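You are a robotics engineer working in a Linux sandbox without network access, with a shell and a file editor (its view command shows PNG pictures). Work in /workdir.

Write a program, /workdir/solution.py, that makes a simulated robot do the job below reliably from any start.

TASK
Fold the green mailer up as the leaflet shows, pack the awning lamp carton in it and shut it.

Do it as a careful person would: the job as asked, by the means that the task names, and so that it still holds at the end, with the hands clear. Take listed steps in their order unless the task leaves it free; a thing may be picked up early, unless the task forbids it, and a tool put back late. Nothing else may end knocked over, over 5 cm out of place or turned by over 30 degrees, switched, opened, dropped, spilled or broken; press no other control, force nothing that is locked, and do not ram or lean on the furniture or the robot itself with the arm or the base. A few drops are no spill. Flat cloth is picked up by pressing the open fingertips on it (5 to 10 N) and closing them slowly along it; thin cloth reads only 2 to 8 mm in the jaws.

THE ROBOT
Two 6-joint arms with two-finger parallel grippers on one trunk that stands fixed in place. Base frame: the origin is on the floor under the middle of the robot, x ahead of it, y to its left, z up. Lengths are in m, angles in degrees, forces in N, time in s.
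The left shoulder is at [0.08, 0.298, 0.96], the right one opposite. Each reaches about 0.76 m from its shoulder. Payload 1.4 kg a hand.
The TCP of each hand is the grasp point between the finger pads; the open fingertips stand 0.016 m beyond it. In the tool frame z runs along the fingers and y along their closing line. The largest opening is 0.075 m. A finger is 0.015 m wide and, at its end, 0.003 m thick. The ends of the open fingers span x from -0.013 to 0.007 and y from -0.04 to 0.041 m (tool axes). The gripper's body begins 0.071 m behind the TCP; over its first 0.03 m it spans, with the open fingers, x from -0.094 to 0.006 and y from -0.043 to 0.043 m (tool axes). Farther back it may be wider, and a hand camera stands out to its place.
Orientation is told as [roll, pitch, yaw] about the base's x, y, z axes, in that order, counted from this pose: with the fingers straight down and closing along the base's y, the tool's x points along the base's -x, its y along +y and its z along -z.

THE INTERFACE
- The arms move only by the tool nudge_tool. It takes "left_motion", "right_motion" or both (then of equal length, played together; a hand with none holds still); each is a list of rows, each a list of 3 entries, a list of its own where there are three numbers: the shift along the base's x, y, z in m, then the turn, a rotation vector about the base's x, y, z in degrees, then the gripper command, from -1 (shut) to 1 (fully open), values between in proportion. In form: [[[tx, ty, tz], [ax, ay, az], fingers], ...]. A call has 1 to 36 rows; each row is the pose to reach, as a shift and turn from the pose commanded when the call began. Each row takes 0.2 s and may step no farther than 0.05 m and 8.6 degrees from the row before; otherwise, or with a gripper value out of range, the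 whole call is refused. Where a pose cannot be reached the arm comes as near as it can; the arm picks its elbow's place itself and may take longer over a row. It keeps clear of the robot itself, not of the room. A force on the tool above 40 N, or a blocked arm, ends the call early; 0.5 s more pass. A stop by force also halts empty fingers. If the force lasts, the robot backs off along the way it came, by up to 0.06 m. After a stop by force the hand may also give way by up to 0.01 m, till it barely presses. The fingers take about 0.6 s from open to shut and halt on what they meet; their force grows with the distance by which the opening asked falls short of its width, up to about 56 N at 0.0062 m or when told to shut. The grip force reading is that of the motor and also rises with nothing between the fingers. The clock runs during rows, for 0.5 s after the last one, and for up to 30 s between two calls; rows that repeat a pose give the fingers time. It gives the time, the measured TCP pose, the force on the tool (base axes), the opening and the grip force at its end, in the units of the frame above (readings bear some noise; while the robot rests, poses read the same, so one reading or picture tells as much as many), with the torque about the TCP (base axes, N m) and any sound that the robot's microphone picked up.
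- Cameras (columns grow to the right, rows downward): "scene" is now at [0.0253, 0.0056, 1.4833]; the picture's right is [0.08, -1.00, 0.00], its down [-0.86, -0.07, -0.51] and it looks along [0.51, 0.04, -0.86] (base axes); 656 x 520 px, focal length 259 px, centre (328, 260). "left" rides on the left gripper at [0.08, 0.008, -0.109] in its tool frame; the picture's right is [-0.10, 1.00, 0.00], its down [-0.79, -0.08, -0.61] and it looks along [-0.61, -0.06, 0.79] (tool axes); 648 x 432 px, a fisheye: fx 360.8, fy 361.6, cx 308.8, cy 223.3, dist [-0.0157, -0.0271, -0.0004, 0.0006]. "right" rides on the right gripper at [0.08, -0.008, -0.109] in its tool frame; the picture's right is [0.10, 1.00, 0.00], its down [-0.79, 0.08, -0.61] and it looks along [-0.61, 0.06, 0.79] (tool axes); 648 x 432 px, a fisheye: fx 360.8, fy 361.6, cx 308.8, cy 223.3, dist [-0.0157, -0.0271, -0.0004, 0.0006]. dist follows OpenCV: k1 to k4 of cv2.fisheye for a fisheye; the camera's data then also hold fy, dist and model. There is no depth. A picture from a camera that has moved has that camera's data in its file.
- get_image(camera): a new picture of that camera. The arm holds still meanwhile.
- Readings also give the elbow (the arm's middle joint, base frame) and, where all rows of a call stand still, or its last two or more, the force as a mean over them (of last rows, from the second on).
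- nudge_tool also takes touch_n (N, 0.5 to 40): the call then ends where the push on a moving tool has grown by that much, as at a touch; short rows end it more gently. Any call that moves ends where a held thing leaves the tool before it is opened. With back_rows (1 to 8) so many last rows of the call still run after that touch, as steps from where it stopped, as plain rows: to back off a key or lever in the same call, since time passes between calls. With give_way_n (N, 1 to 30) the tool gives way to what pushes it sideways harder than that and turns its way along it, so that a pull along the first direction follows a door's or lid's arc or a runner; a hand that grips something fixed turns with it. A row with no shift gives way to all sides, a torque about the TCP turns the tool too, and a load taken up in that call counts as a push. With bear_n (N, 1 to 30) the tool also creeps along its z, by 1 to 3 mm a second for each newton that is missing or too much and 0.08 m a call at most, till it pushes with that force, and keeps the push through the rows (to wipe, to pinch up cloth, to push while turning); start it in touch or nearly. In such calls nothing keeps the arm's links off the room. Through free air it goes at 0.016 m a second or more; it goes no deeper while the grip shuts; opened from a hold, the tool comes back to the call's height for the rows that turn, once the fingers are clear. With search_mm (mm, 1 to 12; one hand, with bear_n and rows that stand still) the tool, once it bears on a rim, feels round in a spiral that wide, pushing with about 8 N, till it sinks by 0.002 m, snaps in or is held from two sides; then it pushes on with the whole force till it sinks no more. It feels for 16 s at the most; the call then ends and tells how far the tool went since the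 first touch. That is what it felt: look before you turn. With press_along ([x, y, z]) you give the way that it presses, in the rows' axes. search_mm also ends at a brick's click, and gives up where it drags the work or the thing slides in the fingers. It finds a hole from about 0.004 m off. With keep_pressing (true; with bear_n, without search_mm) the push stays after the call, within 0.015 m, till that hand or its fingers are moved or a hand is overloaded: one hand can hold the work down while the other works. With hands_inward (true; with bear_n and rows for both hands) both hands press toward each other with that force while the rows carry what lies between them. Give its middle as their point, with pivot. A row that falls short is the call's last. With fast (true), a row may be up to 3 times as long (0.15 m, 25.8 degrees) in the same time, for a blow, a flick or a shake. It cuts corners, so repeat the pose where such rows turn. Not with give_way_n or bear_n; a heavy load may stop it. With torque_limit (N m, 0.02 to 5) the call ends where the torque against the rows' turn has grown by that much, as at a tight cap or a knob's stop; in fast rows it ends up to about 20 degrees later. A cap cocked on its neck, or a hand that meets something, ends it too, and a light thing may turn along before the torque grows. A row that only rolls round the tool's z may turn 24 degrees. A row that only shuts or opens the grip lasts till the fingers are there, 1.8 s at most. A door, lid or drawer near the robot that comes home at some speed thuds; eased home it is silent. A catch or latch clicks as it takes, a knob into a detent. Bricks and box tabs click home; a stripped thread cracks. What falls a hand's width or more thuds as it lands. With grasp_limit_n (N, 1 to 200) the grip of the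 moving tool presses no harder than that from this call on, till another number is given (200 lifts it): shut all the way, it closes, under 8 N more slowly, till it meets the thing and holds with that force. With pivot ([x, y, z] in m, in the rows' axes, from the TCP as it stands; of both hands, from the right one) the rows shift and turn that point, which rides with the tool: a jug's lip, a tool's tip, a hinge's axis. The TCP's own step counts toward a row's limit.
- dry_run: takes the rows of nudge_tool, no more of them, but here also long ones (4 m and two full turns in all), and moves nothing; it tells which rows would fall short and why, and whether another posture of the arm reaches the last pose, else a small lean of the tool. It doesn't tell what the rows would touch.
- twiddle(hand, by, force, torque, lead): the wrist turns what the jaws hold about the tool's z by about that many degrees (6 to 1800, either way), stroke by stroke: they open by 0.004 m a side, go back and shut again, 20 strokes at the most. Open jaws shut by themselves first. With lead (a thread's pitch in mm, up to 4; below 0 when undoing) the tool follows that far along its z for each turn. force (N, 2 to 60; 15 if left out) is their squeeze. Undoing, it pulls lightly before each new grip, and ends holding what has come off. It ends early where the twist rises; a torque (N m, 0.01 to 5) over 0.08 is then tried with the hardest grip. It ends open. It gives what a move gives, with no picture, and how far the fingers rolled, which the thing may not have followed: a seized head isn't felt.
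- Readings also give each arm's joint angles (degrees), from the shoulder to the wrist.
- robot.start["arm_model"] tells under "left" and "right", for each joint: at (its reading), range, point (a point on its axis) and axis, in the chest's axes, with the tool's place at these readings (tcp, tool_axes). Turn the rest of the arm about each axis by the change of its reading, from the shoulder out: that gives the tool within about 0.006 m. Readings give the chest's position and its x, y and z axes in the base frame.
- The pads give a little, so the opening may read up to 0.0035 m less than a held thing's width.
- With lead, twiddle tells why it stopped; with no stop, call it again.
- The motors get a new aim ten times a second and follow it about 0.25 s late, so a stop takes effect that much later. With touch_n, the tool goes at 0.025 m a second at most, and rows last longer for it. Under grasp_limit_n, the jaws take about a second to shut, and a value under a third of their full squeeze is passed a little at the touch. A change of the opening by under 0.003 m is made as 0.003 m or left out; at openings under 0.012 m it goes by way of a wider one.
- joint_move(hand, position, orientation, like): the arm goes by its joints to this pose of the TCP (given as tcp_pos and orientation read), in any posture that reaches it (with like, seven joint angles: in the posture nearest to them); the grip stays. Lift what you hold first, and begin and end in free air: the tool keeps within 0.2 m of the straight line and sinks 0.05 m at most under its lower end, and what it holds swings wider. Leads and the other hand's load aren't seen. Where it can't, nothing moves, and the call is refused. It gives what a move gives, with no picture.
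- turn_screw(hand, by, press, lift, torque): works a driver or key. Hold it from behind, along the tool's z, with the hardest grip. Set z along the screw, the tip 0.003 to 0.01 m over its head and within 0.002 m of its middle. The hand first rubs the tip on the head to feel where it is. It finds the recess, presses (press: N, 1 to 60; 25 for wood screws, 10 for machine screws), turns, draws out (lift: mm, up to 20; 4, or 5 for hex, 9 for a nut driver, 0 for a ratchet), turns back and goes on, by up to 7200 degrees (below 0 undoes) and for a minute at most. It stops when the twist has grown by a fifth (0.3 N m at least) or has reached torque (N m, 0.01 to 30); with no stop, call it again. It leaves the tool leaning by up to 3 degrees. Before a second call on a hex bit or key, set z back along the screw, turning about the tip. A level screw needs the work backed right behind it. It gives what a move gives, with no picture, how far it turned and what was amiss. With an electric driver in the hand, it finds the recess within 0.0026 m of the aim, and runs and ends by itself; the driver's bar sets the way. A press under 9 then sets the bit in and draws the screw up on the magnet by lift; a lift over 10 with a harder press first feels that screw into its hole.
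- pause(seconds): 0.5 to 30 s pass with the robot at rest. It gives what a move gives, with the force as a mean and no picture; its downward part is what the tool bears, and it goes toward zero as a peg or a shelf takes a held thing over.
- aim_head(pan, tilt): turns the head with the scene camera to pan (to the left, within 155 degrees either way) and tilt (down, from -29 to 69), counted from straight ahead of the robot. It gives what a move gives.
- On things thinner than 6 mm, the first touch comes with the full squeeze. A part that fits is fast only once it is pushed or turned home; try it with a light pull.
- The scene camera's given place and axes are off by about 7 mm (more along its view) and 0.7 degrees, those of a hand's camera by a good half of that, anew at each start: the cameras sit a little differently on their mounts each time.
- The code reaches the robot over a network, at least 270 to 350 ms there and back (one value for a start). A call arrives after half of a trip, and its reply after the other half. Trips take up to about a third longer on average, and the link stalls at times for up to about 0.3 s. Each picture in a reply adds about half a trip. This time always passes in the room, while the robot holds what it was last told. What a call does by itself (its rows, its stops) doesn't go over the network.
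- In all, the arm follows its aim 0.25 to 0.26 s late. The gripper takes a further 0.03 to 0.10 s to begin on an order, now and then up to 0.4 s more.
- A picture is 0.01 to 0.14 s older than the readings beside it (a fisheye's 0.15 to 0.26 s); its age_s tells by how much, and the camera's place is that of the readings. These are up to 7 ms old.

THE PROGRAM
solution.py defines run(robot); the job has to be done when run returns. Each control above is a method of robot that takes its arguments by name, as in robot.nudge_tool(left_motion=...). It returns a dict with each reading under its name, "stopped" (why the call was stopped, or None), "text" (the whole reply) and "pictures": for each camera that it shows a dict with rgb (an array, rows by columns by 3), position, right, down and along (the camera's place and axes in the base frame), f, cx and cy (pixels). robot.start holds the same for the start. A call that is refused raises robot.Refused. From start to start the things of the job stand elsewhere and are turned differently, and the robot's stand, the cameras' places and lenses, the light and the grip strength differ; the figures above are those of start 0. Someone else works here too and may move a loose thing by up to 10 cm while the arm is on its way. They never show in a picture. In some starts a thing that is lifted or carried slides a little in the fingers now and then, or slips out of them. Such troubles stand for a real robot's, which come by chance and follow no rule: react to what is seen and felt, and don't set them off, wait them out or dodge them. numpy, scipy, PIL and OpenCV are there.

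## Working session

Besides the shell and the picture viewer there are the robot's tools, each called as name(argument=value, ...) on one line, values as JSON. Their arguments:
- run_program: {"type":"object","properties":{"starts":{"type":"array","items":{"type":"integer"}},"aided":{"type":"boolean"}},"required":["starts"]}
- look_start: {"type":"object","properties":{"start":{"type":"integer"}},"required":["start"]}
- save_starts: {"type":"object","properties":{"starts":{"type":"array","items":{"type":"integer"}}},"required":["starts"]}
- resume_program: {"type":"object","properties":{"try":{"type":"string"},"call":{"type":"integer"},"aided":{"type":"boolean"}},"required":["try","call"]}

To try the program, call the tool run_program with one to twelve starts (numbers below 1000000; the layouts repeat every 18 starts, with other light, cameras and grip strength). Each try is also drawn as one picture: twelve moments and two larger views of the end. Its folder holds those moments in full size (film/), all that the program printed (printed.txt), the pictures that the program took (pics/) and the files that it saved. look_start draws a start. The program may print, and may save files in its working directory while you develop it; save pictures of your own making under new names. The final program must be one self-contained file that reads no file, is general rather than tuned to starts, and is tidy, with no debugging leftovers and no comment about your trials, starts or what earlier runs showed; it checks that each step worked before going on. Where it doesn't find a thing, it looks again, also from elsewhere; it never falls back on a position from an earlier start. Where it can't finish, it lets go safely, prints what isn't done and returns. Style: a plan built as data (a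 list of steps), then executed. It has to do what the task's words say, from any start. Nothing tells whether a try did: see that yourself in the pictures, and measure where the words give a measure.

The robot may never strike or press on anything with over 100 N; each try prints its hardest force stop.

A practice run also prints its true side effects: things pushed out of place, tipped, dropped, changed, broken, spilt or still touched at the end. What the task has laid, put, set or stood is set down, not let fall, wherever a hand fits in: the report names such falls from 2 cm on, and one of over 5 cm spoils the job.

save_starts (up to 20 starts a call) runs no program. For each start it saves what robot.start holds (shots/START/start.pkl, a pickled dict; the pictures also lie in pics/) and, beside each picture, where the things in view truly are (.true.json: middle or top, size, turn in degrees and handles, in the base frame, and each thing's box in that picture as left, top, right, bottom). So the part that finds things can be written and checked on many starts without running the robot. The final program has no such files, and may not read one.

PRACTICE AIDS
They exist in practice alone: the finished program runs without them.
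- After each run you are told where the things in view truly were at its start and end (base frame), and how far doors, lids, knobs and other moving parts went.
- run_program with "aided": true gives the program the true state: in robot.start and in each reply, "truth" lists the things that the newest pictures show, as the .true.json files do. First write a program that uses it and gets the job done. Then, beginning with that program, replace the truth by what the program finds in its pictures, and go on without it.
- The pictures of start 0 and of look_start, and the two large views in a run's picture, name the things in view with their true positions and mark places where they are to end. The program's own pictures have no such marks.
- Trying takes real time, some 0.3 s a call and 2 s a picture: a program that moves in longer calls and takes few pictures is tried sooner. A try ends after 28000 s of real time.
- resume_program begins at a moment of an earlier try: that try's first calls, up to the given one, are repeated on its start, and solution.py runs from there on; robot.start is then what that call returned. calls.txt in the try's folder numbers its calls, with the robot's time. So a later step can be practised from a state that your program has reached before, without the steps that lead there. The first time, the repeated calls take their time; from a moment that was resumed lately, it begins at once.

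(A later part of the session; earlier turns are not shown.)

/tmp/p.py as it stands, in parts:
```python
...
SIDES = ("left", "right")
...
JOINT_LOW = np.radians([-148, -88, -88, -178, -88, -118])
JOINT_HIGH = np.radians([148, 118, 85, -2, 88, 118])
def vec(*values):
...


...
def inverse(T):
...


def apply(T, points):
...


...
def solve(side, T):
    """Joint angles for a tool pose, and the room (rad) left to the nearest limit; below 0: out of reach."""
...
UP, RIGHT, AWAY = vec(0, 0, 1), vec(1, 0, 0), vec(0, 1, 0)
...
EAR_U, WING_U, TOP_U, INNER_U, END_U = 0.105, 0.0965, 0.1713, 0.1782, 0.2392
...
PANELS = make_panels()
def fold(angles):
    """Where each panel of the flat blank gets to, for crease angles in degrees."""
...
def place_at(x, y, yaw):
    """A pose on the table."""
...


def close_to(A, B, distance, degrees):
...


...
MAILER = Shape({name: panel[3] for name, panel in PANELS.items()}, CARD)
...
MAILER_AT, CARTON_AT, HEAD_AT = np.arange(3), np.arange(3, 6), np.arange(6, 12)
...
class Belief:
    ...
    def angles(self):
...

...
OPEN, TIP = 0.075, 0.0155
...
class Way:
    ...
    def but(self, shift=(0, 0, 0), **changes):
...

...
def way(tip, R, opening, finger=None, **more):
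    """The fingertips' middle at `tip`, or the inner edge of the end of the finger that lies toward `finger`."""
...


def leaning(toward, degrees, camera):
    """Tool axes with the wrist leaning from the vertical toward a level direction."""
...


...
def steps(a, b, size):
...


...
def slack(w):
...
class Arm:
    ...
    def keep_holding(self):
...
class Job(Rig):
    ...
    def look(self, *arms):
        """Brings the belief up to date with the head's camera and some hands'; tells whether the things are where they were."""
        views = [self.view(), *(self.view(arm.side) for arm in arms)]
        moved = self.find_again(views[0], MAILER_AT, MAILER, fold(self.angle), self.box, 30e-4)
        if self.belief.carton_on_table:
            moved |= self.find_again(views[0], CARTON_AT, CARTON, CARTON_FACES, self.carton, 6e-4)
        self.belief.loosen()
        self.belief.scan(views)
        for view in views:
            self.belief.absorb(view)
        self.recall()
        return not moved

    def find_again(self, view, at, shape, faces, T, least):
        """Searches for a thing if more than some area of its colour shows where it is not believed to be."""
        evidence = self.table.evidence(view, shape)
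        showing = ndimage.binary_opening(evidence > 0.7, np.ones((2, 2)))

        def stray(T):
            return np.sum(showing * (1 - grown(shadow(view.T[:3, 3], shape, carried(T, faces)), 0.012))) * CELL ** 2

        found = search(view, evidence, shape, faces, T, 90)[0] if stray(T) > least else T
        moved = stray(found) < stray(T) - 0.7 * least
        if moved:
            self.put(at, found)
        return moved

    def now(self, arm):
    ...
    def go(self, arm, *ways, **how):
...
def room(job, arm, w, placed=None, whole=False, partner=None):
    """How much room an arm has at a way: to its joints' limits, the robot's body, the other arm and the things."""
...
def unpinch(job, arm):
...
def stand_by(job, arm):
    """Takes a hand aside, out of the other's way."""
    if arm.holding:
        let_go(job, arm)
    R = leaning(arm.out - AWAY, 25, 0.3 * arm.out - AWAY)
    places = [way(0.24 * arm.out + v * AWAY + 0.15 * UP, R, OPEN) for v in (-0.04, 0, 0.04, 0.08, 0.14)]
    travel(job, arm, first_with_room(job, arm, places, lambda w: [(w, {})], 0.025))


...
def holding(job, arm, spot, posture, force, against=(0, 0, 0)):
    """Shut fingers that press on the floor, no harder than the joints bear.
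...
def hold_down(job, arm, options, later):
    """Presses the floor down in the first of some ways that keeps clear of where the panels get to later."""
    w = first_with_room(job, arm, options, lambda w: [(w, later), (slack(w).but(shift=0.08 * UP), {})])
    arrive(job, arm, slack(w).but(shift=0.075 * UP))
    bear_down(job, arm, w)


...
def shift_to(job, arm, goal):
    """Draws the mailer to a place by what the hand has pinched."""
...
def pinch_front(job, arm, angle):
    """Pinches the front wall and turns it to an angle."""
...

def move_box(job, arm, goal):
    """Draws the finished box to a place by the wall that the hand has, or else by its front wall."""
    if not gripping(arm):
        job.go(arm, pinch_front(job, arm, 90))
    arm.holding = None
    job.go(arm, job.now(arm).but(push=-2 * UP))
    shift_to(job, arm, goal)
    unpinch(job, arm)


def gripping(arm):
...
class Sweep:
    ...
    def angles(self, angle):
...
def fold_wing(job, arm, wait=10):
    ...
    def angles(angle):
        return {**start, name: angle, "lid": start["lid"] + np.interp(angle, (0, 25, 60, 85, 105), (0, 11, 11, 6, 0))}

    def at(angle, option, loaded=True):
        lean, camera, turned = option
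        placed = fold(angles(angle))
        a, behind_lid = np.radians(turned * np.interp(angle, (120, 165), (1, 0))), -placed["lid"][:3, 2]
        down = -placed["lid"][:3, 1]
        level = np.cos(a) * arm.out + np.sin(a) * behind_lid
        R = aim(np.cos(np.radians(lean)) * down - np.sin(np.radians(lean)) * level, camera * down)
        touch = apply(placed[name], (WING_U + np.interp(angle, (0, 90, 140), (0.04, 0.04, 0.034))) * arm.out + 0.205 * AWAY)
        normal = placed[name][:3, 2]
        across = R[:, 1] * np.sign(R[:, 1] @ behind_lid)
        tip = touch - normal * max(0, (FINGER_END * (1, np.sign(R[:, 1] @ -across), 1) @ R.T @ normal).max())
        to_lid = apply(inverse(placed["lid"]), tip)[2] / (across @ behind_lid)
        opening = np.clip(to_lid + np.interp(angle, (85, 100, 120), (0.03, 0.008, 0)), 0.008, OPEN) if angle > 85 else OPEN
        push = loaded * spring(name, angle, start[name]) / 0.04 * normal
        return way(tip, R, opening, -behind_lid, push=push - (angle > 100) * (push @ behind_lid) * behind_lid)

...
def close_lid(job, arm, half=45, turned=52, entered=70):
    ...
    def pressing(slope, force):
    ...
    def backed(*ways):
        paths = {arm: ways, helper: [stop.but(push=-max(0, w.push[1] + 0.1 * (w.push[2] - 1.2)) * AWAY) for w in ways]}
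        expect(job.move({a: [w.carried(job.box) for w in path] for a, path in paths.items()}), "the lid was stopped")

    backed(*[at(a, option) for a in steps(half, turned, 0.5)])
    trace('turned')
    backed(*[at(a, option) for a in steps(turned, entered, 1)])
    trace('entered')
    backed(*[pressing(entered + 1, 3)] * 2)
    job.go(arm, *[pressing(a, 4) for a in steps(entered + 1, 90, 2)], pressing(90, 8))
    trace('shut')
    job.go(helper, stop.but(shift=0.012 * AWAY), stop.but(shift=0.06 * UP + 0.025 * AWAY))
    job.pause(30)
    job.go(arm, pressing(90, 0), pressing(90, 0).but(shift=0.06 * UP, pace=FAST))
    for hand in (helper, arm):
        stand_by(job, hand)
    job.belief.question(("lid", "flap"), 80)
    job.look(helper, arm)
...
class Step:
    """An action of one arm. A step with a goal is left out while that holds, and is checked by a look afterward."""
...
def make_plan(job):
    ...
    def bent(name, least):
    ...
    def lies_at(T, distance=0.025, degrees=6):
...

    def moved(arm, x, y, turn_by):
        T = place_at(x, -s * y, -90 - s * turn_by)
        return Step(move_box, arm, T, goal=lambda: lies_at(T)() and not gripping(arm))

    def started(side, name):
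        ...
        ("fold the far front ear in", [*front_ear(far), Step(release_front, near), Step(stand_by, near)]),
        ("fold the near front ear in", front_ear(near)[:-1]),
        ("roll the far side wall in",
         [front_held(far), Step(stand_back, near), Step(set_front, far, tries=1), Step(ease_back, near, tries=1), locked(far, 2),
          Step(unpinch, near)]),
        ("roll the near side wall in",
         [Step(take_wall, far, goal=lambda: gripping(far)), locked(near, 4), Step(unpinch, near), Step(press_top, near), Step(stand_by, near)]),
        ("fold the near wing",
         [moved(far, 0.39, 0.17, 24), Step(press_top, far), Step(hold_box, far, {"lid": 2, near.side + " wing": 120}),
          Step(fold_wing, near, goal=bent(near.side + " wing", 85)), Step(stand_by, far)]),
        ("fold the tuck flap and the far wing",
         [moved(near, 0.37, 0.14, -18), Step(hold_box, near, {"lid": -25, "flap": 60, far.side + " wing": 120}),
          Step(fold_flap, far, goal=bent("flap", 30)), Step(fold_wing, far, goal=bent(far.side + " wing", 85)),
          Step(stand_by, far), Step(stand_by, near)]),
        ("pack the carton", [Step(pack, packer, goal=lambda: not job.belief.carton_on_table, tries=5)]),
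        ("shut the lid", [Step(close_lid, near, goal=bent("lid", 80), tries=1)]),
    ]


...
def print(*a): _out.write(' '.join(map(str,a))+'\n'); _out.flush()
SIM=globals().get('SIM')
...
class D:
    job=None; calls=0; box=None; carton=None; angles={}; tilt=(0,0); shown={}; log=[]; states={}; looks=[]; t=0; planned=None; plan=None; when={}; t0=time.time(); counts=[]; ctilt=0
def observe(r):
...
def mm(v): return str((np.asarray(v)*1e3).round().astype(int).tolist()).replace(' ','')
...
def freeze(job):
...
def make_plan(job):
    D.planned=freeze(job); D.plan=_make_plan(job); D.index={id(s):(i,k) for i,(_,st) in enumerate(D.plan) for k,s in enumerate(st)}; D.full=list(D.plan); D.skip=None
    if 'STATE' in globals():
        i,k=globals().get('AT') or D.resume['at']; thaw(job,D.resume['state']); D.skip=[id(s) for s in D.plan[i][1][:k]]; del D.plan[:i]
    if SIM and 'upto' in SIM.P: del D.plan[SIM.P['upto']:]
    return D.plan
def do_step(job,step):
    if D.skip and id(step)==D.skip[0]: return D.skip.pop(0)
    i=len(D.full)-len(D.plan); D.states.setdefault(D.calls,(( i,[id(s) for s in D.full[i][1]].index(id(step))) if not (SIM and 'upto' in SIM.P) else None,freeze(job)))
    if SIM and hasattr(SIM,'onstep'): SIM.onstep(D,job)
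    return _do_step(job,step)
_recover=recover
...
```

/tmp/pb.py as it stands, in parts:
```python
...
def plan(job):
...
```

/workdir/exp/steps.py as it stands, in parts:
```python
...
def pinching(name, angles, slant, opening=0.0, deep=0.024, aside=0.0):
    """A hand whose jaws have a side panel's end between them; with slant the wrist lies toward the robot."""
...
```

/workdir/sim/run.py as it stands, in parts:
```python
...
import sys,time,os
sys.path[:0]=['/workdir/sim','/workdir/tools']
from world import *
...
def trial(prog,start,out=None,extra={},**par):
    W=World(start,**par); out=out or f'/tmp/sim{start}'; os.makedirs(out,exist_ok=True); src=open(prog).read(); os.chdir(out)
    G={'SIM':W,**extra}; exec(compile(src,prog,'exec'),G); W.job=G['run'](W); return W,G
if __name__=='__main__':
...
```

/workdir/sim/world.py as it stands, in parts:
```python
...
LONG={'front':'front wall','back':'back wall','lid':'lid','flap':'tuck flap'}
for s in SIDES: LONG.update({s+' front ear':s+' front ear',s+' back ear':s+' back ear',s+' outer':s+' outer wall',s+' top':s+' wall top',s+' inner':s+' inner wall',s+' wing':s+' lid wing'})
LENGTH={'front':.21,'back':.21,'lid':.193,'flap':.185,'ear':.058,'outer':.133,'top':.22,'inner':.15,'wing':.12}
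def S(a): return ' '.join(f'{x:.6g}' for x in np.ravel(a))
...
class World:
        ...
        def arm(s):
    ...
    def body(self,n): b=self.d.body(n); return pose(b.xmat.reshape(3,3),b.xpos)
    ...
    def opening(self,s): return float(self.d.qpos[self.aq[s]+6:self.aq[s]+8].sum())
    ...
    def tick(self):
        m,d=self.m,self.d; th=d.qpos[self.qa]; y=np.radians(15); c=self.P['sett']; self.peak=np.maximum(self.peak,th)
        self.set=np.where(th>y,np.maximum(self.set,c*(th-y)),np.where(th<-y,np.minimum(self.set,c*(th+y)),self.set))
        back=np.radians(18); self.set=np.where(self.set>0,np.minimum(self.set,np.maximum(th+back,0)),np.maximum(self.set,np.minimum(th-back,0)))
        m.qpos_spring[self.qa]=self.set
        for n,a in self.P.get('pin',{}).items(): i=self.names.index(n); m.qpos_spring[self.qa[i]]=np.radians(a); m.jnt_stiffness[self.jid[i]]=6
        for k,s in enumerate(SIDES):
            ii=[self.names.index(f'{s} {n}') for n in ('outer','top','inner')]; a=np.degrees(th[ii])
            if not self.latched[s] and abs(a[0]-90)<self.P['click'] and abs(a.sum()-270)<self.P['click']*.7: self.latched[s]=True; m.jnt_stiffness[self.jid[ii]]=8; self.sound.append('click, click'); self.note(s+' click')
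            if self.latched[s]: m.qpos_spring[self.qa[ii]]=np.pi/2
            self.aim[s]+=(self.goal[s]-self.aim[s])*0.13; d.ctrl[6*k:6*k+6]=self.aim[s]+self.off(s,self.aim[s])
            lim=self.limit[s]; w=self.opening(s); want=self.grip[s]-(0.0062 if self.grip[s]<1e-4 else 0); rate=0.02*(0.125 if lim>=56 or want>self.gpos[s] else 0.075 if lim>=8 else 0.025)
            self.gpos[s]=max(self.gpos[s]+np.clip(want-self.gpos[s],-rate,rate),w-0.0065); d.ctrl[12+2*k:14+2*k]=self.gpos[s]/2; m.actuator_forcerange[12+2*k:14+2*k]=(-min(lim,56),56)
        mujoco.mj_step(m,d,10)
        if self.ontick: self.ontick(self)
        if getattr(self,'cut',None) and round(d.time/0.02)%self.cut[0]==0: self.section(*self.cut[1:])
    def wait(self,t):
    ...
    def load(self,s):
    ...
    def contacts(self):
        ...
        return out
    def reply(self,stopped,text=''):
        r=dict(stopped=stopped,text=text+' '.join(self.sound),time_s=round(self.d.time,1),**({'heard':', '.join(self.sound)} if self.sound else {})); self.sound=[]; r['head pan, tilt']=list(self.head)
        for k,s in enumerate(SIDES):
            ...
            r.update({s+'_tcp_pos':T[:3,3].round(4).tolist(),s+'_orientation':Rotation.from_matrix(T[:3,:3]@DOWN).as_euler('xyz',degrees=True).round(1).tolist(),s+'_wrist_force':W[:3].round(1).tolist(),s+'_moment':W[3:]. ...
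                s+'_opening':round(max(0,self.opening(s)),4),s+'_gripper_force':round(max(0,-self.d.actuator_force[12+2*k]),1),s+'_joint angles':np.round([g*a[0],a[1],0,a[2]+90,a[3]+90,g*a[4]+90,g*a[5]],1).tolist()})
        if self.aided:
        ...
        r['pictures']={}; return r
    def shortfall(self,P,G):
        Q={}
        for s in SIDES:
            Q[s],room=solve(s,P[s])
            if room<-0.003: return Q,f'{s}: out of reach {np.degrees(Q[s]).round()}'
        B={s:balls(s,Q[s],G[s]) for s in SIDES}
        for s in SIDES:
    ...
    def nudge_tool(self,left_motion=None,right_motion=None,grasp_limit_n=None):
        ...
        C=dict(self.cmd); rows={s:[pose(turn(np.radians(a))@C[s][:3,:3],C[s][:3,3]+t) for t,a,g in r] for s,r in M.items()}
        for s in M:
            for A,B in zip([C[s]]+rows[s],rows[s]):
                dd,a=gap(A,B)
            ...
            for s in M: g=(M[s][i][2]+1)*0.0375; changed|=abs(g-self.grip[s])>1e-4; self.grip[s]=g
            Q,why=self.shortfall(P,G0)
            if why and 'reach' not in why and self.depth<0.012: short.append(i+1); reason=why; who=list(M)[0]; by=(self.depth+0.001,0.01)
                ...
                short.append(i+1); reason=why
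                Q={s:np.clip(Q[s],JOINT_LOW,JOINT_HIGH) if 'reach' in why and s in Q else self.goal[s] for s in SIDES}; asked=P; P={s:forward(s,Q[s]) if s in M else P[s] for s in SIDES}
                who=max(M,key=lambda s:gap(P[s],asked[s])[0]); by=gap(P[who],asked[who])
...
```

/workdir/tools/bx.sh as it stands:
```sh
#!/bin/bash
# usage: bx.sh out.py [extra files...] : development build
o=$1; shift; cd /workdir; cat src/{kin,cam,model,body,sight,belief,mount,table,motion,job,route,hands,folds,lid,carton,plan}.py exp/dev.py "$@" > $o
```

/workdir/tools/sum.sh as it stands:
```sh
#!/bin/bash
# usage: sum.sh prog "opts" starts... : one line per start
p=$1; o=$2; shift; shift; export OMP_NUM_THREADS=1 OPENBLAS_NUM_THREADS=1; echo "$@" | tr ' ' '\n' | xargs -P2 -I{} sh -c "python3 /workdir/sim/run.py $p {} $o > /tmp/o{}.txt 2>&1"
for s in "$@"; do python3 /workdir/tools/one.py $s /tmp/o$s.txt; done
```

```bash
cd /workdir; python3 - <<'E'
import pickle,glob,numpy as np
for run in ('035','039','040','041'):
    L=pickle.load(open(glob.glob(f'runs/{run}*/log.pkl')[0],'rb'))['log']; last=None; out=[]
    for e in L:
        a=e['angles']; v=tuple(round(a[k]) for k in (('front','back','left outer') if run in('035','039') else ('front','back','lid','flap','left wing','right wing')))
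        if (last is None or max(abs(x-y) for x,y in zip(v,last))>=2) and (run!='035' or e['call']>222) and (run!='040' or e['call']>380): out.append(f"{e['call']}:{v}".replace(' ','')); last=v
    print(run,' '.join(out)[:1100])
E
tail -12 runs/041*/log.txt | cut -c1-200
```

```text
035 223:(81,38,97) 224:(81,38,48) 232:(81,91,48) 234:(92,92,48) 236:(89,92,48) 250:(89,91,40) 256:(89,91,90) 270:(89,84,90)
039 238:(89,89,47) 263:(89,88,90) 265:(89,88,88) 269:(89,88,90)
040 
041 238:(89,92,-1,-1,0,0) 239:(89,89,-1,-1,0,0) 309:(89,91,-1,-1,104,0) 311:(89,90,-1,-1,172,0) 314:(89,90,-2,-1,103,0) 349:(90,85,-22,115,103,0) 351:(90,88,-14,62,103,0) 352:(90,89,-9,55,103,0) 358:(90,90,-10,48,103,103) 360:(90,89,-10,48,103,172) 363:(90,89,-8,48,103,103) 413:(90,91,40,80,103,103) 414:(90,91,44,80,103,103) 423:(90,91,56,115,103,103) 424:(90,90,64,115,103,103) 425:(90,90,62,107,103,103)
== 50 stand_by right 
== 51 close_lid left 
   option 1 of 96 0.021
   close (-0.02, 14, 18) (120, 55, 0.005)
   look left 107 0.92 [-1.2  0.7 -2.4  2.8 -3.5  4.4] moved [-3.5 -5.8  8.8]
[415] lowered 824s @369,140,-107 l[19,-31,153]w42 r[240,-40,150]w75 back=91 lid=44 flap=80
   look right 156 0.69 [ 0.4  0.   0.4  0.8  2.8 -1. ] moved [2.8 5.1 1.7]
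[422] backs 836s @369,140,-107 l[19,-32,152]w42 r[28,72,44]w0 
[424] turned 840s @369,140,-107 tilt(3, 4) l[19,-27,120]w41 r[28,66,40]w0 lid=64 flap=115
   TEXT 425 stopped in row 1 (left hand): the held thing left the tool; the commanded pose is now the measured one
[426] FAILED stopped 842s @370,141,-108 l[19,-33,116]w41 r[28,70,39]w0 flap=107
real 1483
```

```bash
cd /workdir; mkdir -p /tmp/snap; python3 - <<'E'
import sys; sys.path.insert(0,'/workdir/tools'); from ed import sub
sub('sim/world.py',("""            if self.latched[s]: m.qpos_spring[self.qa[ii]]=np.pi/2
""","""            if self.latched[s]: m.qpos_spring[self.qa[ii]]=np.pi/2
            if all(self.latched.values()): jj=[self.names.index(n) for n in ('front','back')]; m.qpos_spring[self.qa[jj]]=np.radians(89.5); m.jnt_stiffness[self.jid[jj]]=2.5
"""),
("s+'_opening':round(max(0,self.opening(s)),4)","s+'_opening':round(max(0.002*self.pinching(s),self.opening(s)),4)"),
("    def reply(self,stopped,text=''):","""    def pinching(self,s):
        C=[k for k,f in self.contacts().items() if f>3 and any(n in PANELS for n in k)]; return all(any(f'{s}{i}' in k for k in C for i in ii) for ii in ((1,2),(4,5)))
    KEEP='set latched cmd aim goal grip limit gpos sceneT head peak'.split()
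    def snapshot(self): return copy.deepcopy(dict({k:getattr(self,k) for k in self.KEEP},qpos=self.d.qpos,stiff=self.m.jnt_stiffness,time=self.d.time))
    def restore(self,S):
        for k in self.KEEP: setattr(self,k,S[k])
        self.d.qpos[:]=S['qpos']; self.d.qvel[:]=0; self.m.jnt_stiffness[:]=S['stiff']; self.d.time=S['time']; mujoco.mj_forward(self.m,self.d); self.wait(0.2); self.start=self.reply(None); self.start['pictures']={}
    def reply(self,stopped,text=''):"""))
sub('sim/run.py',("    G={'SIM':W,**extra};","""    if 'frm' in par:
        import zlib,base64; S=pickle.load(open(f"/tmp/snap/{start}_{par['frm']}.pkl",'rb')); W.restore(S['world']); extra={'STATE':base64.b85encode(zlib.compress(pickle.dumps(S),1))}
    W.number=start; G={'SIM':W,**extra};"""))
sub('exp/dev.py',("""    i=len(D.full)-len(D.plan); D.states.setdefault(D.calls,(( i,[id(s) for s in D.full[i][1]].index(id(step))) if not (SIM and 'upto' in SIM.P) else None,freeze(job)))
    if SIM and hasattr(SIM,'onstep'): SIM.onstep(D,job)
""","""    i=D.full.index(D.plan[0]); k=[id(s) for s in D.full[i][1]].index(id(step)); first=all(at!=(i,k) for at,_ in D.states.values()); D.states.setdefault(D.calls,((i,k),freeze(job)))
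    if k==0 and first and i!=D.stage: print('STAGE',i,D.plan[0][0])
    if SIM and k==0 and i!=D.stage and SIM.P.get('frm')!=i: pickle.dump(dict(world=SIM.snapshot(),table=vars(job.table),planned=D.planned,state=freeze(job),at=(i,0)),open(f'/tmp/snap/{SIM.number}_{i}.pkl','wb'))
    D.stage=i
"""),("counts=[]; ctilt=0","counts=[]; ctilt=0; stage=None"),
("""    if SIM and 'upto' in SIM.P: del D.plan[SIM.P['upto']:]""","""    if SIM and 'upto' in SIM.P: D.plan[:]=[s for s in D.plan if D.full.index(s)<SIM.P['upto']]"""))
sub('src/job.py',("moved = stray(found) < stray(T) - 0.7 * least","moved = stray(found) < stray(T) - 0.7 * least and not close_to(found, T, 0.018, 8)"),
("        moved = self.find_again(views[0], MAILER_AT, MAILER, fold(self.angle), self.box, 30e-4)\n",
"        held = any(arm.holding for arm in self.arms.values())\n        moved = not held and self.find_again(views[0], MAILER_AT, MAILER, fold(self.angle), self.box, 30e-4)\n"))
sub('src/lid.py',("backed(*[pressing(entered + 1, 3)] * 2)","backed(*[pressing(entered + 4, 3)] * 2)"),("steps(entered + 1, 90, 2)","steps(entered + 4, 90, 2)"))
E
grep -n "holding" src/*.py | cut -c1-140; tools/bx.sh /tmp/p.py; time tools/sum.sh /tmp/p.py "film=0 recover=1" 7 1
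```

```text
src/folds.py:199:    course, press = best_of([(course_of(u, lean, *slants), holding(job, helper, vec(s * (u - 0.008), 0.026, 0), posture, 21
src/folds.py:268:    arm.keep_holding()
src/folds.py:284:    arm.keep_holding()
src/hands.py:3:def holding(job, arm, spot, posture, force, against=(0, 0, 0)):
src/hands.py:19:    arm.keep_holding()
src/hands.py:32:    hold_down(job, arm, [holding(job, arm, u * arm.out + v * AWAY, posture, 14) for posture in postures], {})
src/hands.py:37:    hold_down(job, arm, [holding(job, arm, 0.015 * arm.out + v * AWAY, p, 16) for v in (-0.018, -0.01, -0.002) for p in post
src/hands.py:163:    arm.keep_holding()
src/hands.py:193:    arm.holding = None
src/job.py:54:        held = any(arm.holding for arm in self.arms.values())
src/motion.py:70:        self.offset, self.holding, self.load = np.zeros(6), None, None
src/motion.py:95:    def keep_holding(self):
src/motion.py:96:        self.holding = self.want, self.push, self.twist
src/motion.py:136:            if arm not in busy and arm.holding and not arm.push.any():
src/motion.py:137:                want, push, twist = arm.holding
src/plan.py:109:        return Step(hold_front, arm, goal=lambda: arm.holding)
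src/route.py:111:    arm.holding, here = None, job.now(arm)
src/route.py:118:    arm.holding, held = None, job.now(arm)
src/route.py:127:    if arm.holding:
src/route.py:136:    arm.holding = None
7 FAIL lid=-5 flap=56 LW=101 RW=103 carton [364,86,16] 105 848s | fold_wing: the right wing has slipped | fold_wing: the right wing has slipped | fold the tuck flap and the far wing: fold_wing has not worked | pack the carton: pack has not worked (+1)
1 FAIL lid=-0 flap=0 LW=-0 RW=0 carton [312,412,16] -70 22s | Given up: the right hand was stopped 
real	3m47.262s
user	3m52.998s
sys	0m2.588s
```

```bash
cd /workdir; cat /tmp/o1.txt | cut -c1-200 | head -20; sed -n '/== fold_wing r/,$p' /tmp/o7.txt | cut -c1-180 | head -70
```

```text
      option 5 -0.042
   TEXT 5 left hand SHORT: row 13 (row 13: left: out of reach [-15.  69. -75.  -3.  25.  42.]; short by 0.000 m and 0.0 degrees)
   TEXT 6 left hand SHORT: row 1 (row 1: left: out of reach [-15.  69. -75.  -2.  25.  42.]; short by 0.000 m and 0.0 degrees)
    look 6 l [504,348] box[-4,-5]-0 carton[3,-2]+0 l[2,1,0]  
   TEXT 9 right hand SHORT: row 1 (row 1: left: out of reach [-15.  69. -75.  -2.  25.  42.]; short by 0.000 m and 0.0 degrees)
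   TEXT 10 right hand SHORT: row 1 (row 1: left: out of reach [-15.  69. -75.  -2.  25.  42.]; short by 0.024 m and 6.0 degrees)
Given up: the right hand was stopped
      option 4 -0.037
   TEXT 11 left hand SHORT: row 1 (row 1: left: out of reach [-15.  70. -76.  -2.  25.  42.]; short by 0.000 m and 0.0 degrees)
   TEXT 12 left hand SHORT: row 1 (row 1: left: out of reach [-15.  69. -76.  -2.  25.  42.]; short by 0.000 m and 0.0 degrees)
   TEXT 13 left hand SHORT: row 1 (row 1: left: out of reach [-15.  69. -75.  -2.  25.  42.]; short by 0.000 m and 0.1 degrees)
   TEXT 14 left hand SHORT: row 1 (row 1: left: out of reach [-15.  70. -76.  -1.  25.  42.]; short by 0.003 m and 0.8 degrees)
   TEXT 15 right hand SHORT: row 1 (row 1: left: out of reach [-15.  70. -76.  -2.  25.  42.]; short by 0.000 m and 0.0 degrees)
   TEXT 16 right hand SHORT: row 1 (row 1: left: out of reach [-15.  70. -76.  -2.  25.  42.]; short by 0.000 m and 0.0 degrees)
   TEXT 17 right hand SHORT: row 1 (row 1: left: out of reach [-15.  70. -76.  -2.  25.  42.]; short by 0.000 m and 0.0 degrees)
   TEXT 18 right hand SHORT: row 1 (row 1: left: out of reach [-15.  70. -76.  -2.  25.  42.]; short by 0.022 m and 0.2 degrees)
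END front=-0 back=0 lid=-0 flap=0 LO=-0 LI=-0 LW=-0 RO=-0 RI=-0 RW=0 carton [312,412,16] -70 22s

sim 22 real 9 {'k': 1.06, 'mu_f': 0.61, 'mu_c': 0.43, 'sett': 0.6}
== fold_wing r [352] 672s @375,144,-106  
    look 353 r [575,215] box[1,-2]+0 carton[-6,-1]-0 r[-3,1,0]  
  turned (80, 1, 8) [356] 681s @375,143,-106 l[-15,-22,5]w2 r[88,57,148]w49 RW=24
  squeezed [357] 685s @376,143,-106 l[-15,-22,6]w2 r[67,74,147]w2 RW=1
fold_wing: the right wing has slipped
    look 358 r [562,198] box[1,-2]+0 carton[-5,-2]-1 r[-4,1,-1]  
== fold_wing r [360] 687s @375,144,-106  RW=14
    look 361 r [572,230] box[1,-2]+0 carton[-6,-1]-1 r[-2,1,-1]  
  turned (80, 1, 15) [364] 696s @375,143,-106 l[-15,-22,5]w2 r[84,58,148]w50 RW=26
  squeezed [365] 699s @375,143,-106 l[-15,-22,6]w2 r[67,74,147]w2 RW=1
fold_wing: the right wing has slipped
    look 366 r [556,200] box[1,-2]+0 carton[-5,-2]-1 r[-4,1,-1]  
fold the tuck flap and the far wing: fold_wing has not worked
  RECOVER [368] 702s @375,143,-106 l[-15,-22,5]w2 r[116,75,174]w18 RW=14
    look 370  [530] box[1,-2]+0 carton[-5,-2]-1   
    look 373 lr [624,379,493] box[1,-2]+0 carton[-5,-2]-0 l[1,3,-4] r[-3,2,0]  
== hold_box l [376] 715s @374,142,-106  
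    look 378 l [546,94] box[1,-2]-0 carton[-5,0]-0 l[0,2,-1]  
  holds [383] 728s @377,139,-104 tilt(4, 4) l[-18,-9,11]w0 lid=-2 flap=112
== fold_wing r [383] 728s @377,139,-104 tilt(4, 4)  
    look 384 r [548,167] box[1,1]-0 carton[-8,-3]-0 r[-4,-3,2] lid:-9/-2 flap:55/112 LW:97/101 
  turned (80, 1, 15) [387] 739s @377,140,-104 tilt(3, 4) l[-19,-10,11]w0 r[91,69,137]w50 RW=94
  squeezed [388] 743s @377,143,-105 tilt(3, 4) l[-18,-11,10]w0 r[78,84,134]w4 lid=-6 flap=114 RW=176
    look 390 r [588,162] box[1,0]-0 carton[-7,-2]-0 r[-4,-3,0] lid:-10/-4 flap:55/113 LW:96/101 RW:97/103 
== stand_by r [392] 756s @378,143,-104 tilt(3, 4)  back=87 RW=103
== stand_by l [393] 762s @378,143,-104 tilt(3, 4)  
STAGE 12 pack the carton
== pack r [395] 767s @378,143,-104  back=90 flap=56
      packing -0.155
      aside -0.053
    look 397 r [533,118] box[1,-2]+0 carton[-4,1]+0 r[-3,0,-1] RW:97/103 
    look 400 r [548,150] box[1,-2]+0 carton[-2,2]+0 r[-3,1,-2] RW:97/103 
== pack r [402] 779s @378,143,-104  
      packing -0.072
      aside 0.014
    look 403 r [539,160] box[0,-2]+0 carton[-4,2]+0 r[-3,-1,-1] RW:97/103 
  taken [407] 787s @378,143,-104 r[185,379,18]w60 
    look 409 r [477,189] box[1,-2]+0 r[-1,1,2] RW:97/103 
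  set [412] 796s @378,143,-104 r[419,52,16]w52 
    look 413 r [624,355] box[2,-2]-0 carton[3,1]-0 r[-4,1,-1] RW:97/103 
== pack r [415] 798s @378,143,-104  
      packing -0.012
      aside 0.037
    look 416 r [608,277] box[2,-2]+0 carton[1,3]-0 r[-4,-1,-1] RW:97/103 
  taken [420] 806s @378,143,-104 r[413,55,12]w52 
    look 422 r [477,136] box[2,-2]+0 r[-3,1,-1] RW:97/103 
  set [425] 814s @378,143,-104 r[371,64,12]w52 
    look 426 r [582,301] box[2,-2]-0 carton[0,2]-0 r[-3,1,-1] RW:96/103 
== pack r [428] 816s @378,143,-104  
      packing -0.013
      aside 0.034
    look 429 r [559,298] box[2,-2]-0 carton[0,2]-0 r[-3,1,-1] RW:95/103 
  taken [433] 823s @378,143,-104 r[371,65,13]w52 
    look 435 r [477,143] box[2,-2]-0 r[-3,1,-2] RW:94/103 
  set [438] 830s @378,143,-104 r[369,66,13]w52 
    look 439 r [588,304] box[2,-2]-0 carton[0,3]-0 r[-3,1,-2] RW:94/103 
== pack r [441] 832s @378,143,-104  
      packing -0.013
      aside 0.035
    look 442 r [559,300] box[2,-2]-0 carton[0,2]-0 r[-3,0,-1] RW:93/103 
  taken [446] 839s @378,143,-104 r[369,66,13]w52 
    look 448 r [477,143] box[2,-2]-0 r[-3,1,-2] RW:92/103 
  set [451] 846s @378,143,-104 r[369,67,13]w52 
    look 452 r [581,299] box[2,-2]-0 carton[0,2]-0 r[-3,1,-2] RW:91/103 
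pack the carton: pack has not worked
  RECOVER [454] 848s @378,143,-104 r[369,67,72]w62 
worked")
    ~~~~~~^^^^^^^^^^^^^^^^^^^^^^^^^^^^^^^^^^^^^^^^^^^^^^^^^^^^^^^^^^^^^^^^^^^^^
  File "/tmp/p.py", line 914, in expect
    raise Failed(otherwise)
```

```bash
cd /workdir; python3 - <<'E'
import sys; sys.path.insert(0,'/workdir/tools'); from ed import sub
sub('sim/world.py',("    def shortfall(self,P,G):","    def shortfall(self,P,G,M=SIDES):"),("            if room<-0.003: return Q,","            if room<-0.003 and s in M: return {**self.goal,**Q},"),("Q,why=self.shortfall(P,G0)","Q,why=self.shortfall(P,G0,M)"),
("        for s in SIDES:\n            self.depth=","        for s in M:\n            self.depth="),
("Q={s:np.clip(Q[s],JOINT_LOW,JOINT_HIGH) if 'reach' in why and s in Q else","Q={s:np.clip(solve(s,P[s])[0],JOINT_LOW,JOINT_HIGH) if 'reach' in why and s in M else"))
sub('src/route.py',("""    R = leaning(arm.out - AWAY, 25, 0.3 * arm.out - AWAY)
    places = [way(0.24 * arm.out + v * AWAY + 0.15 * UP, R, OPEN) for v in (-0.04, 0, 0.04, 0.08, 0.14)]
""","""    places = [way(u * arm.out + v * AWAY + 0.15 * UP, leaning(arm.out - AWAY, lean, k * arm.out - AWAY), OPEN)
              for u in (0.24, 0.32) for lean, k in ((25, 0.3), (10, 0.3), (25, 1.5)) for v in (-0.04, 0, 0.04, 0.08, 0.14, -0.1)]
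"""))
sub('src/hands.py',("lambda w: [(w, later), (slack(w).but(shift=0.08 * UP), {})])","lambda w: [(w, later), (w, {}), (slack(w).but(shift=0.08 * UP), {})])"))
E
tools/bx.sh /tmp/p.py; python3 sim/run.py /tmp/p.py 7 frm=11 upto=12 recover=0 "view=dict(eye=(.45,-.3,.35),at=(.03,.05,.13),f=480)" keep=12 | cut -c1-170 | head -32
```

```text
      plan left right 0.0 [(0.345, 0.17, -90), (0.41, 0.17, -90)]
STAGE 11 fold the tuck flap and the far wing
== move_box l [320] 620s @391,164,-65  front=90 back=90 LFE=90 LBE=90 LO=90 LT=90 LI=90 LW=104 RFE=90 RBE=90 RO=90 RT=90 RI=90 RW=-4
    look 322 l [321,220] box[-1,-2]-0 carton[-5,2]-0 l[1,2,-1]  
  pinched [326] 633s @390,164,-65 l[-53,-68,42]w2 
    look 329 l [331,162] box[2,-1]+0 carton[-7,-2]-1 l[0,1,-3]  
  dragged [331] 637s @368,141,-108 tilt(1, 2) l[-53,-67,42]w2 
  let go [332] 640s @369,141,-108 l[-82,-65,113]w30 
    look 332 l [413,254] box[1,-2]+0 carton[-8,0]-0 l[0,1,-3] LW:98/102 
== hold_box l [334] 640s @369,141,-108  
    look 336 l [352,249] box[1,-2]+0 carton[-8,-1]-1 l[0,2,-1] LW:98/102 
  holds [341] 653s @367,142,-108 l[-14,-4,6]w2 
== fold_flap r [341] 653s @367,142,-108  
    look 343 r [399,165] box[2,-2]+1 carton[-5,-4]-1 r[-1,-1,1] LW:98/102 
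  pinched [347] 662s @371,145,-109 l[-10,-9,6]w2 r[63,82,247]w2 lid=-5 flap=9 LW=101 RW=-0
  folded (-30, 55, -1) [348] 667s @371,146,-108 l[-9,-10,6]w2 r[64,80,181]w2 back=84 lid=-23 flap=116
  let go [350] 672s @370,147,-107 l[-9,-10,6]w2 r[114,45,266]w30 back=90 lid=-5 flap=55
    look 350 r [511,195] box[1,-2]+0 carton[-5,-2]-1 r[-3,2,0]  
== fold_wing r [352] 672s @370,147,-107  
    look 353 r [577,217] box[1,-2]+0 carton[-6,-1]-0 r[-2,1,-1]  
  turned (80, 1, 8) [356] 681s @369,147,-107 l[-9,-11,6]w2 r[88,58,148]w49 RW=25
  squeezed [357] 685s @369,147,-107 l[-9,-11,6]w2 r[67,74,147]w2 RW=1
fold_wing: the right wing has slipped
    look 358 r [560,192] box[1,-2]+0 carton[-5,-2]-1 r[-4,1,-1]  
== fold_wing r [360] 687s @368,148,-107  RW=14
    look 361 r [568,232] box[1,-2]+0 carton[-6,-1]-1 r[-2,1,0] LW:97/101 
  turned (80, 1, 15) [364] 696s @368,148,-107 l[-9,-11,6]w2 r[85,59,148]w50 RW=26
  squeezed [365] 699s @368,148,-107 l[-8,-11,6]w2 r[68,74,145]w2 RW=1
fold_wing: the right wing has slipped
    look 366 r [562,198] box[1,-2]+0 carton[-5,-2]-1 r[-4,1,-1]  
fold the tuck flap and the far wing: fold_wing has not worked
  RECOVER [368] 702s @368,148,-107 l[-9,-11,6]w2 r[117,75,172]w18 RW=14
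```

View /workdir/out/film.png

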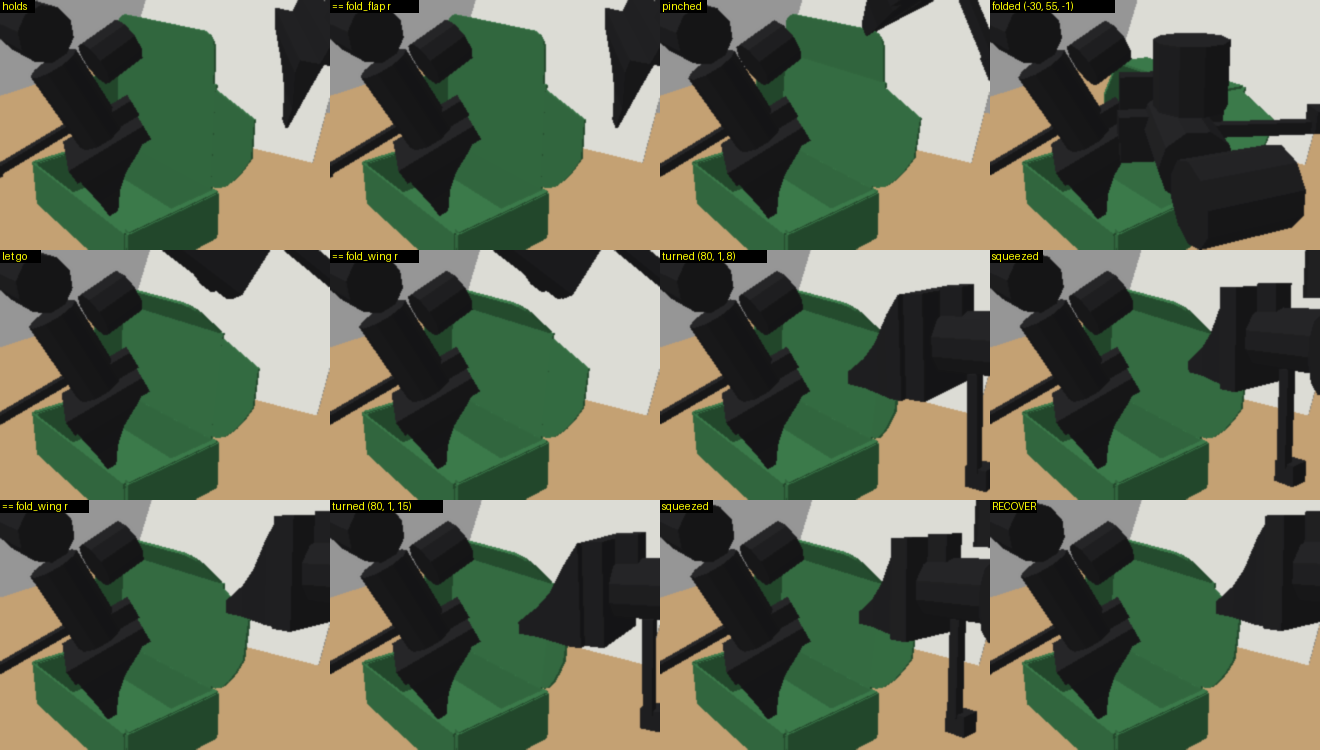

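```bash
cd /workdir; cat > /tmp/x.py <<'E'
def tick(W):
    if 676<W.d.time<681.5 and round(W.d.time/0.02)%15==0:
        a=W.angles(); T=W.body('rightT'); o=W.opening('right'); p=[apply(inverse(W.body('right wing'))@T,vec(0,s*o/2,TIP)) for s in (1,-1)]
        print(round(W.d.time,1),round(a['lid']),round(a['right wing']),mm(min(p,key=lambda x:abs(x[2]))-(WING_U,0,0)),round(o*1e3),[f'{k[0]}|{k[1]}:{f:.1f}' for k,f in W.contacts().items() if any(n[:5]=='right' and n[5]!=' ' for n in k)])
SIM.ontick=tick
E
tools/bx.sh /tmp/p.py /tmp/x.py; python3 sim/run.py /tmp/p.py 7 frm=11 upto=12 recover=0 film=0 | grep "^6[78]" | cut -c1-150
```

```text
676.2 -5 -1 [83,206,-19] 75 []
676.5 -5 -1 [83,206,-19] 75 []
676.8 -5 -1 [83,206,-19] 75 []
677.1 -5 -1 [83,206,-19] 75 []
677.4 -5 -1 [83,206,-19] 75 []
677.7 -5 -1 [76,207,-19] 75 []
678.0 -5 -1 [61,207,-17] 75 []
678.3 -5 -1 [47,207,-14] 75 []
678.6 -5 3 [42,205,-3] 75 []
678.9 -6 19 [43,205,-4] 75 []
679.2 -5 36 [47,203,-4] 75 ['right wing|right1:1.7']
679.5 -5 48 [52,199,-3] 75 ['right wing|right1:1.6']
679.8 -5 25 [9,211,-29] 75 []
680.1 -5 25 [5,213,-21] 75 []
680.4 -5 25 [-2,212,-18] 75 []
680.7 -5 25 [-8,212,-11] 63 []
681.0 -5 25 [-10,213,-2] 49 []
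681.3 -5 25 [-13,213,0] 49 []
```

```bash
cd /workdir; cat > /tmp/x.py <<'E'
def hold_box(job,arm,later):
    for lid in (-8,0,8):
        R=[]
        for v in (-0.03,-0.018,-0.01,-0.002):
          for lean in (22,28,34,40):
            for side in (0,25,50,70,90):
              for cam in (-60,-30,0,30,60):
                w=holding(job,arm,0.015*arm.out+v*AWAY,(side,lean,side+cam),16)
                R.append((round(room(job,arm,w,fold({**job.angle,**later,'lid':lid,'flap':58})),3),v,lean,side,cam,round(-w.push[2])))
        print(lid,sorted(R)[::-1][:7])
    raise KeyError
E
tools/bx.sh /tmp/p.py /tmp/x.py; python3 sim/run.py /tmp/p.py 7 frm=11 upto=12 recover=0 film=0 | grep "^-\?[08] " | sed 's/np.float64//g' | cut -c1-350
```

```text
-8 [((0.005), -0.002, 34, 0, 0, 16), ((0.005), -0.018, 28, 0, 0, 16), ((0.005), -0.03, 34, 0, 60, 16), ((0.005), -0.03, 22, 70, 30, 16), ((0.004), -0.002, 34, 25, 0, 16), ((0.004), -0.018, 22, 25, 60, 16), ((0.004), -0.018, 22, 0, 60, 16)]
0 [((0.005), -0.03, 34, 0, 60, 16), ((0.003), -0.002, 40, 25, 60, 12), ((0.003), -0.018, 34, 50, 30, 16), ((0.002), -0.01, 34, 25, 60, 15), ((0.002), -0.01, 34, 25, 30, 16), ((0.002), -0.03, 34, 25, 30, 16), ((0.001), -0.002, 40, 0, 60, 15)]
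8 [((0.005), -0.03, 34, 0, 60, 16), ((0.003), -0.002, 40, 25, 60, 12), ((0.002), -0.01, 34, 25, 60, 15), ((0.002), -0.03, 34, 25, 30, 16), ((0.001), -0.002, 40, 0, 60, 15), ((0.001), -0.03, 40, 25, 30, 14), ((0.0), -0.002, 40, 0, -60, 13)]
```

```bash
cd /workdir; python3 - <<'E'
import sys; sys.path.insert(0,'/workdir/tools'); from ed import sub
sub('src/hands.py',('''def move_box(job, arm, goal):
    """Draws the finished box to a place by the wall that the hand has, or else by its front wall."""
    if not gripping(arm):
        job.go(arm, pinch_front(job, arm, 90))
    arm.holding = None
    job.go(arm, job.now(arm).but(push=-2 * UP))
    shift_to(job, arm, goal)
    unpinch(job, arm)
''','''def move_box(job, arm, goal, press):
    """Draws the finished box to a place by the wall that the hand has, or else by its front wall, and holds it down there."""
    if not gripping(arm):
        job.go(arm, pinch_front(job, arm, 90))
    arm.holding = None
    job.go(arm, job.now(arm).but(push=-2 * UP))
    shift_to(job, arm, goal)
    job.go(arm, *[job.now(arm).but(push=-f * UP) for f in steps(2, press, 2)] or [job.now(arm)])
    arm.keep_holding()
'''))
sub('src/plan.py',('''    def moved(arm, x, y, turn_by):
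        T = place_at(x, -s * y, -90 - s * turn_by)
        return Step(move_box, arm, T, goal=lambda: lies_at(T)() and not gripping(arm))
''','''    def moved(arm, x, y, turn_by, press):
        T = place_at(x, -s * y, -90 - s * turn_by)
        return Step(move_box, arm, T, press, goal=lambda: lies_at(T)() and arm.holding)
'''),
('''[moved(far, 0.39, 0.17, 24), Step(press_top, far),''','''[moved(far, 0.39, 0.17, 24, 3), Step(unpinch, far), Step(press_top, far),'''),
('''         [moved(near, 0.37, 0.14, -18), Step(hold_box, near, {"lid": -25, "flap": 60, far.side + " wing": 120}),
          Step(fold_flap, far, goal=bent("flap", 30)), Step(fold_wing, far, goal=bent(far.side + " wing", 85)),
          Step(stand_by, far), Step(stand_by, near)]),''','''         [moved(near, 0.37, 0.14, -18, 9), Step(fold_flap, far, goal=bent("flap", 30)),
          Step(fold_wing, far, goal=bent(far.side + " wing", 85)), Step(stand_by, far), Step(unpinch, near), Step(stand_by, near)]),'''))
sub('src/hands.py',(" or [job.now(arm)])",")"))
sub('src/lid.py',("(0, 11, 11, 6, 0)","(0, 8, 8, 4, 0)"),("(0.04, 0.04, 0.034)","(0.035, 0.037, 0.034)"),("start[name]) / 0.04 * normal","start[name]) / 0.036 * normal"))
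E
tools/bx.sh /tmp/p.py; python3 sim/run.py /tmp/p.py 7 frm=11 upto=12 recover=0 "view=dict(eye=(.3,-.45,.35),at=(.0,.02,.13),f=420)" keep=12 | cut -c1-170 | head -32
```

```text
      plan left right 0.0 [(0.345, 0.17, -90), (0.41, 0.17, -90)]
STAGE 11 fold the tuck flap and the far wing
== move_box l [320] 620s @391,164,-65  front=90 back=90 LFE=90 LBE=90 LO=90 LT=90 LI=90 LW=104 RFE=90 RBE=90 RO=90 RT=90 RI=90 RW=-4
    look 322 l [321,220] box[-1,-2]-0 carton[-5,2]-0 l[1,2,-1]  
  pinched [326] 633s @390,164,-65 l[-53,-68,42]w2 
    look 329 l [331,162] box[2,-1]+0 carton[-7,-2]-1 l[0,1,-3]  
  dragged [331] 637s @368,141,-108 tilt(1, 2) l[-53,-67,42]w2 
    look 332 l [350,142] box[2,-1]+0 carton[-6,-1]-1 l[1,0,-1]  
== fold_flap r [334] 640s @365,142,-109  
    look 336 r [384,196] box[2,-2]+0 carton[-5,-2]-1 r[-1,0,0]  
  pinched [340] 650s @366,147,-108 l[-55,-66,35]w2 r[65,82,249]w2 lid=-5 flap=8 RW=-0
  folded (-30, 55, -1) [341] 654s @377,142,-109 l[-54,-67,35]w2 r[66,77,181]w2 back=84 lid=-22 flap=116
  let go [343] 659s @366,146,-108 l[-54,-66,35]w2 r[115,51,267]w30 back=90 lid=-6 flap=55
    look 343 r [500,222] box[1,-2]+0 carton[-6,0]-0 r[-4,3,-1]  
== fold_wing r [345] 659s @366,146,-108 tilt(1, 1)  
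    look 346 r [547,218] box[1,-1]-1 carton[-8,6]+0 r[-5,3,-3]  
  turned (80, 1, 15) [349] 669s @367,153,-107 tilt(1, 2) l[-56,-66,33]w2 r[104,61,144]w47 lid=7 flap=58 LW=100 RW=67
  squeezed [350] 673s @365,152,-108 tilt(1, 2) l[-56,-65,32]w2 r[76,71,148]w0 lid=2 RW=37
fold_wing: the right wing has slipped
    look 351 r [493,193] box[1,-1]+0 carton[-7,0]-0 r[-4,0,-4] RW:105/36 
== stand_by r [353] 675s @364,151,-108 tilt(1, 2)  
== unpinch l [354] 680s @364,151,-108 tilt(1, 2)  
  let go [355] 682s @364,151,-108 l[-84,-63,105]w30 
== stand_by l [355] 682s @364,151,-108  
The mailer is folded, packed and shut.
END front=90 back=89 lid=0 flap=58 LO=90 LI=90 LW=100 RO=90 RI=90 RW=38 carton [137,476,16] 65 694s

sim 694 real 27 {'k': 1.11, 'mu_f': 0.61, 'mu_c': 0.48, 'sett': 0.58}
```

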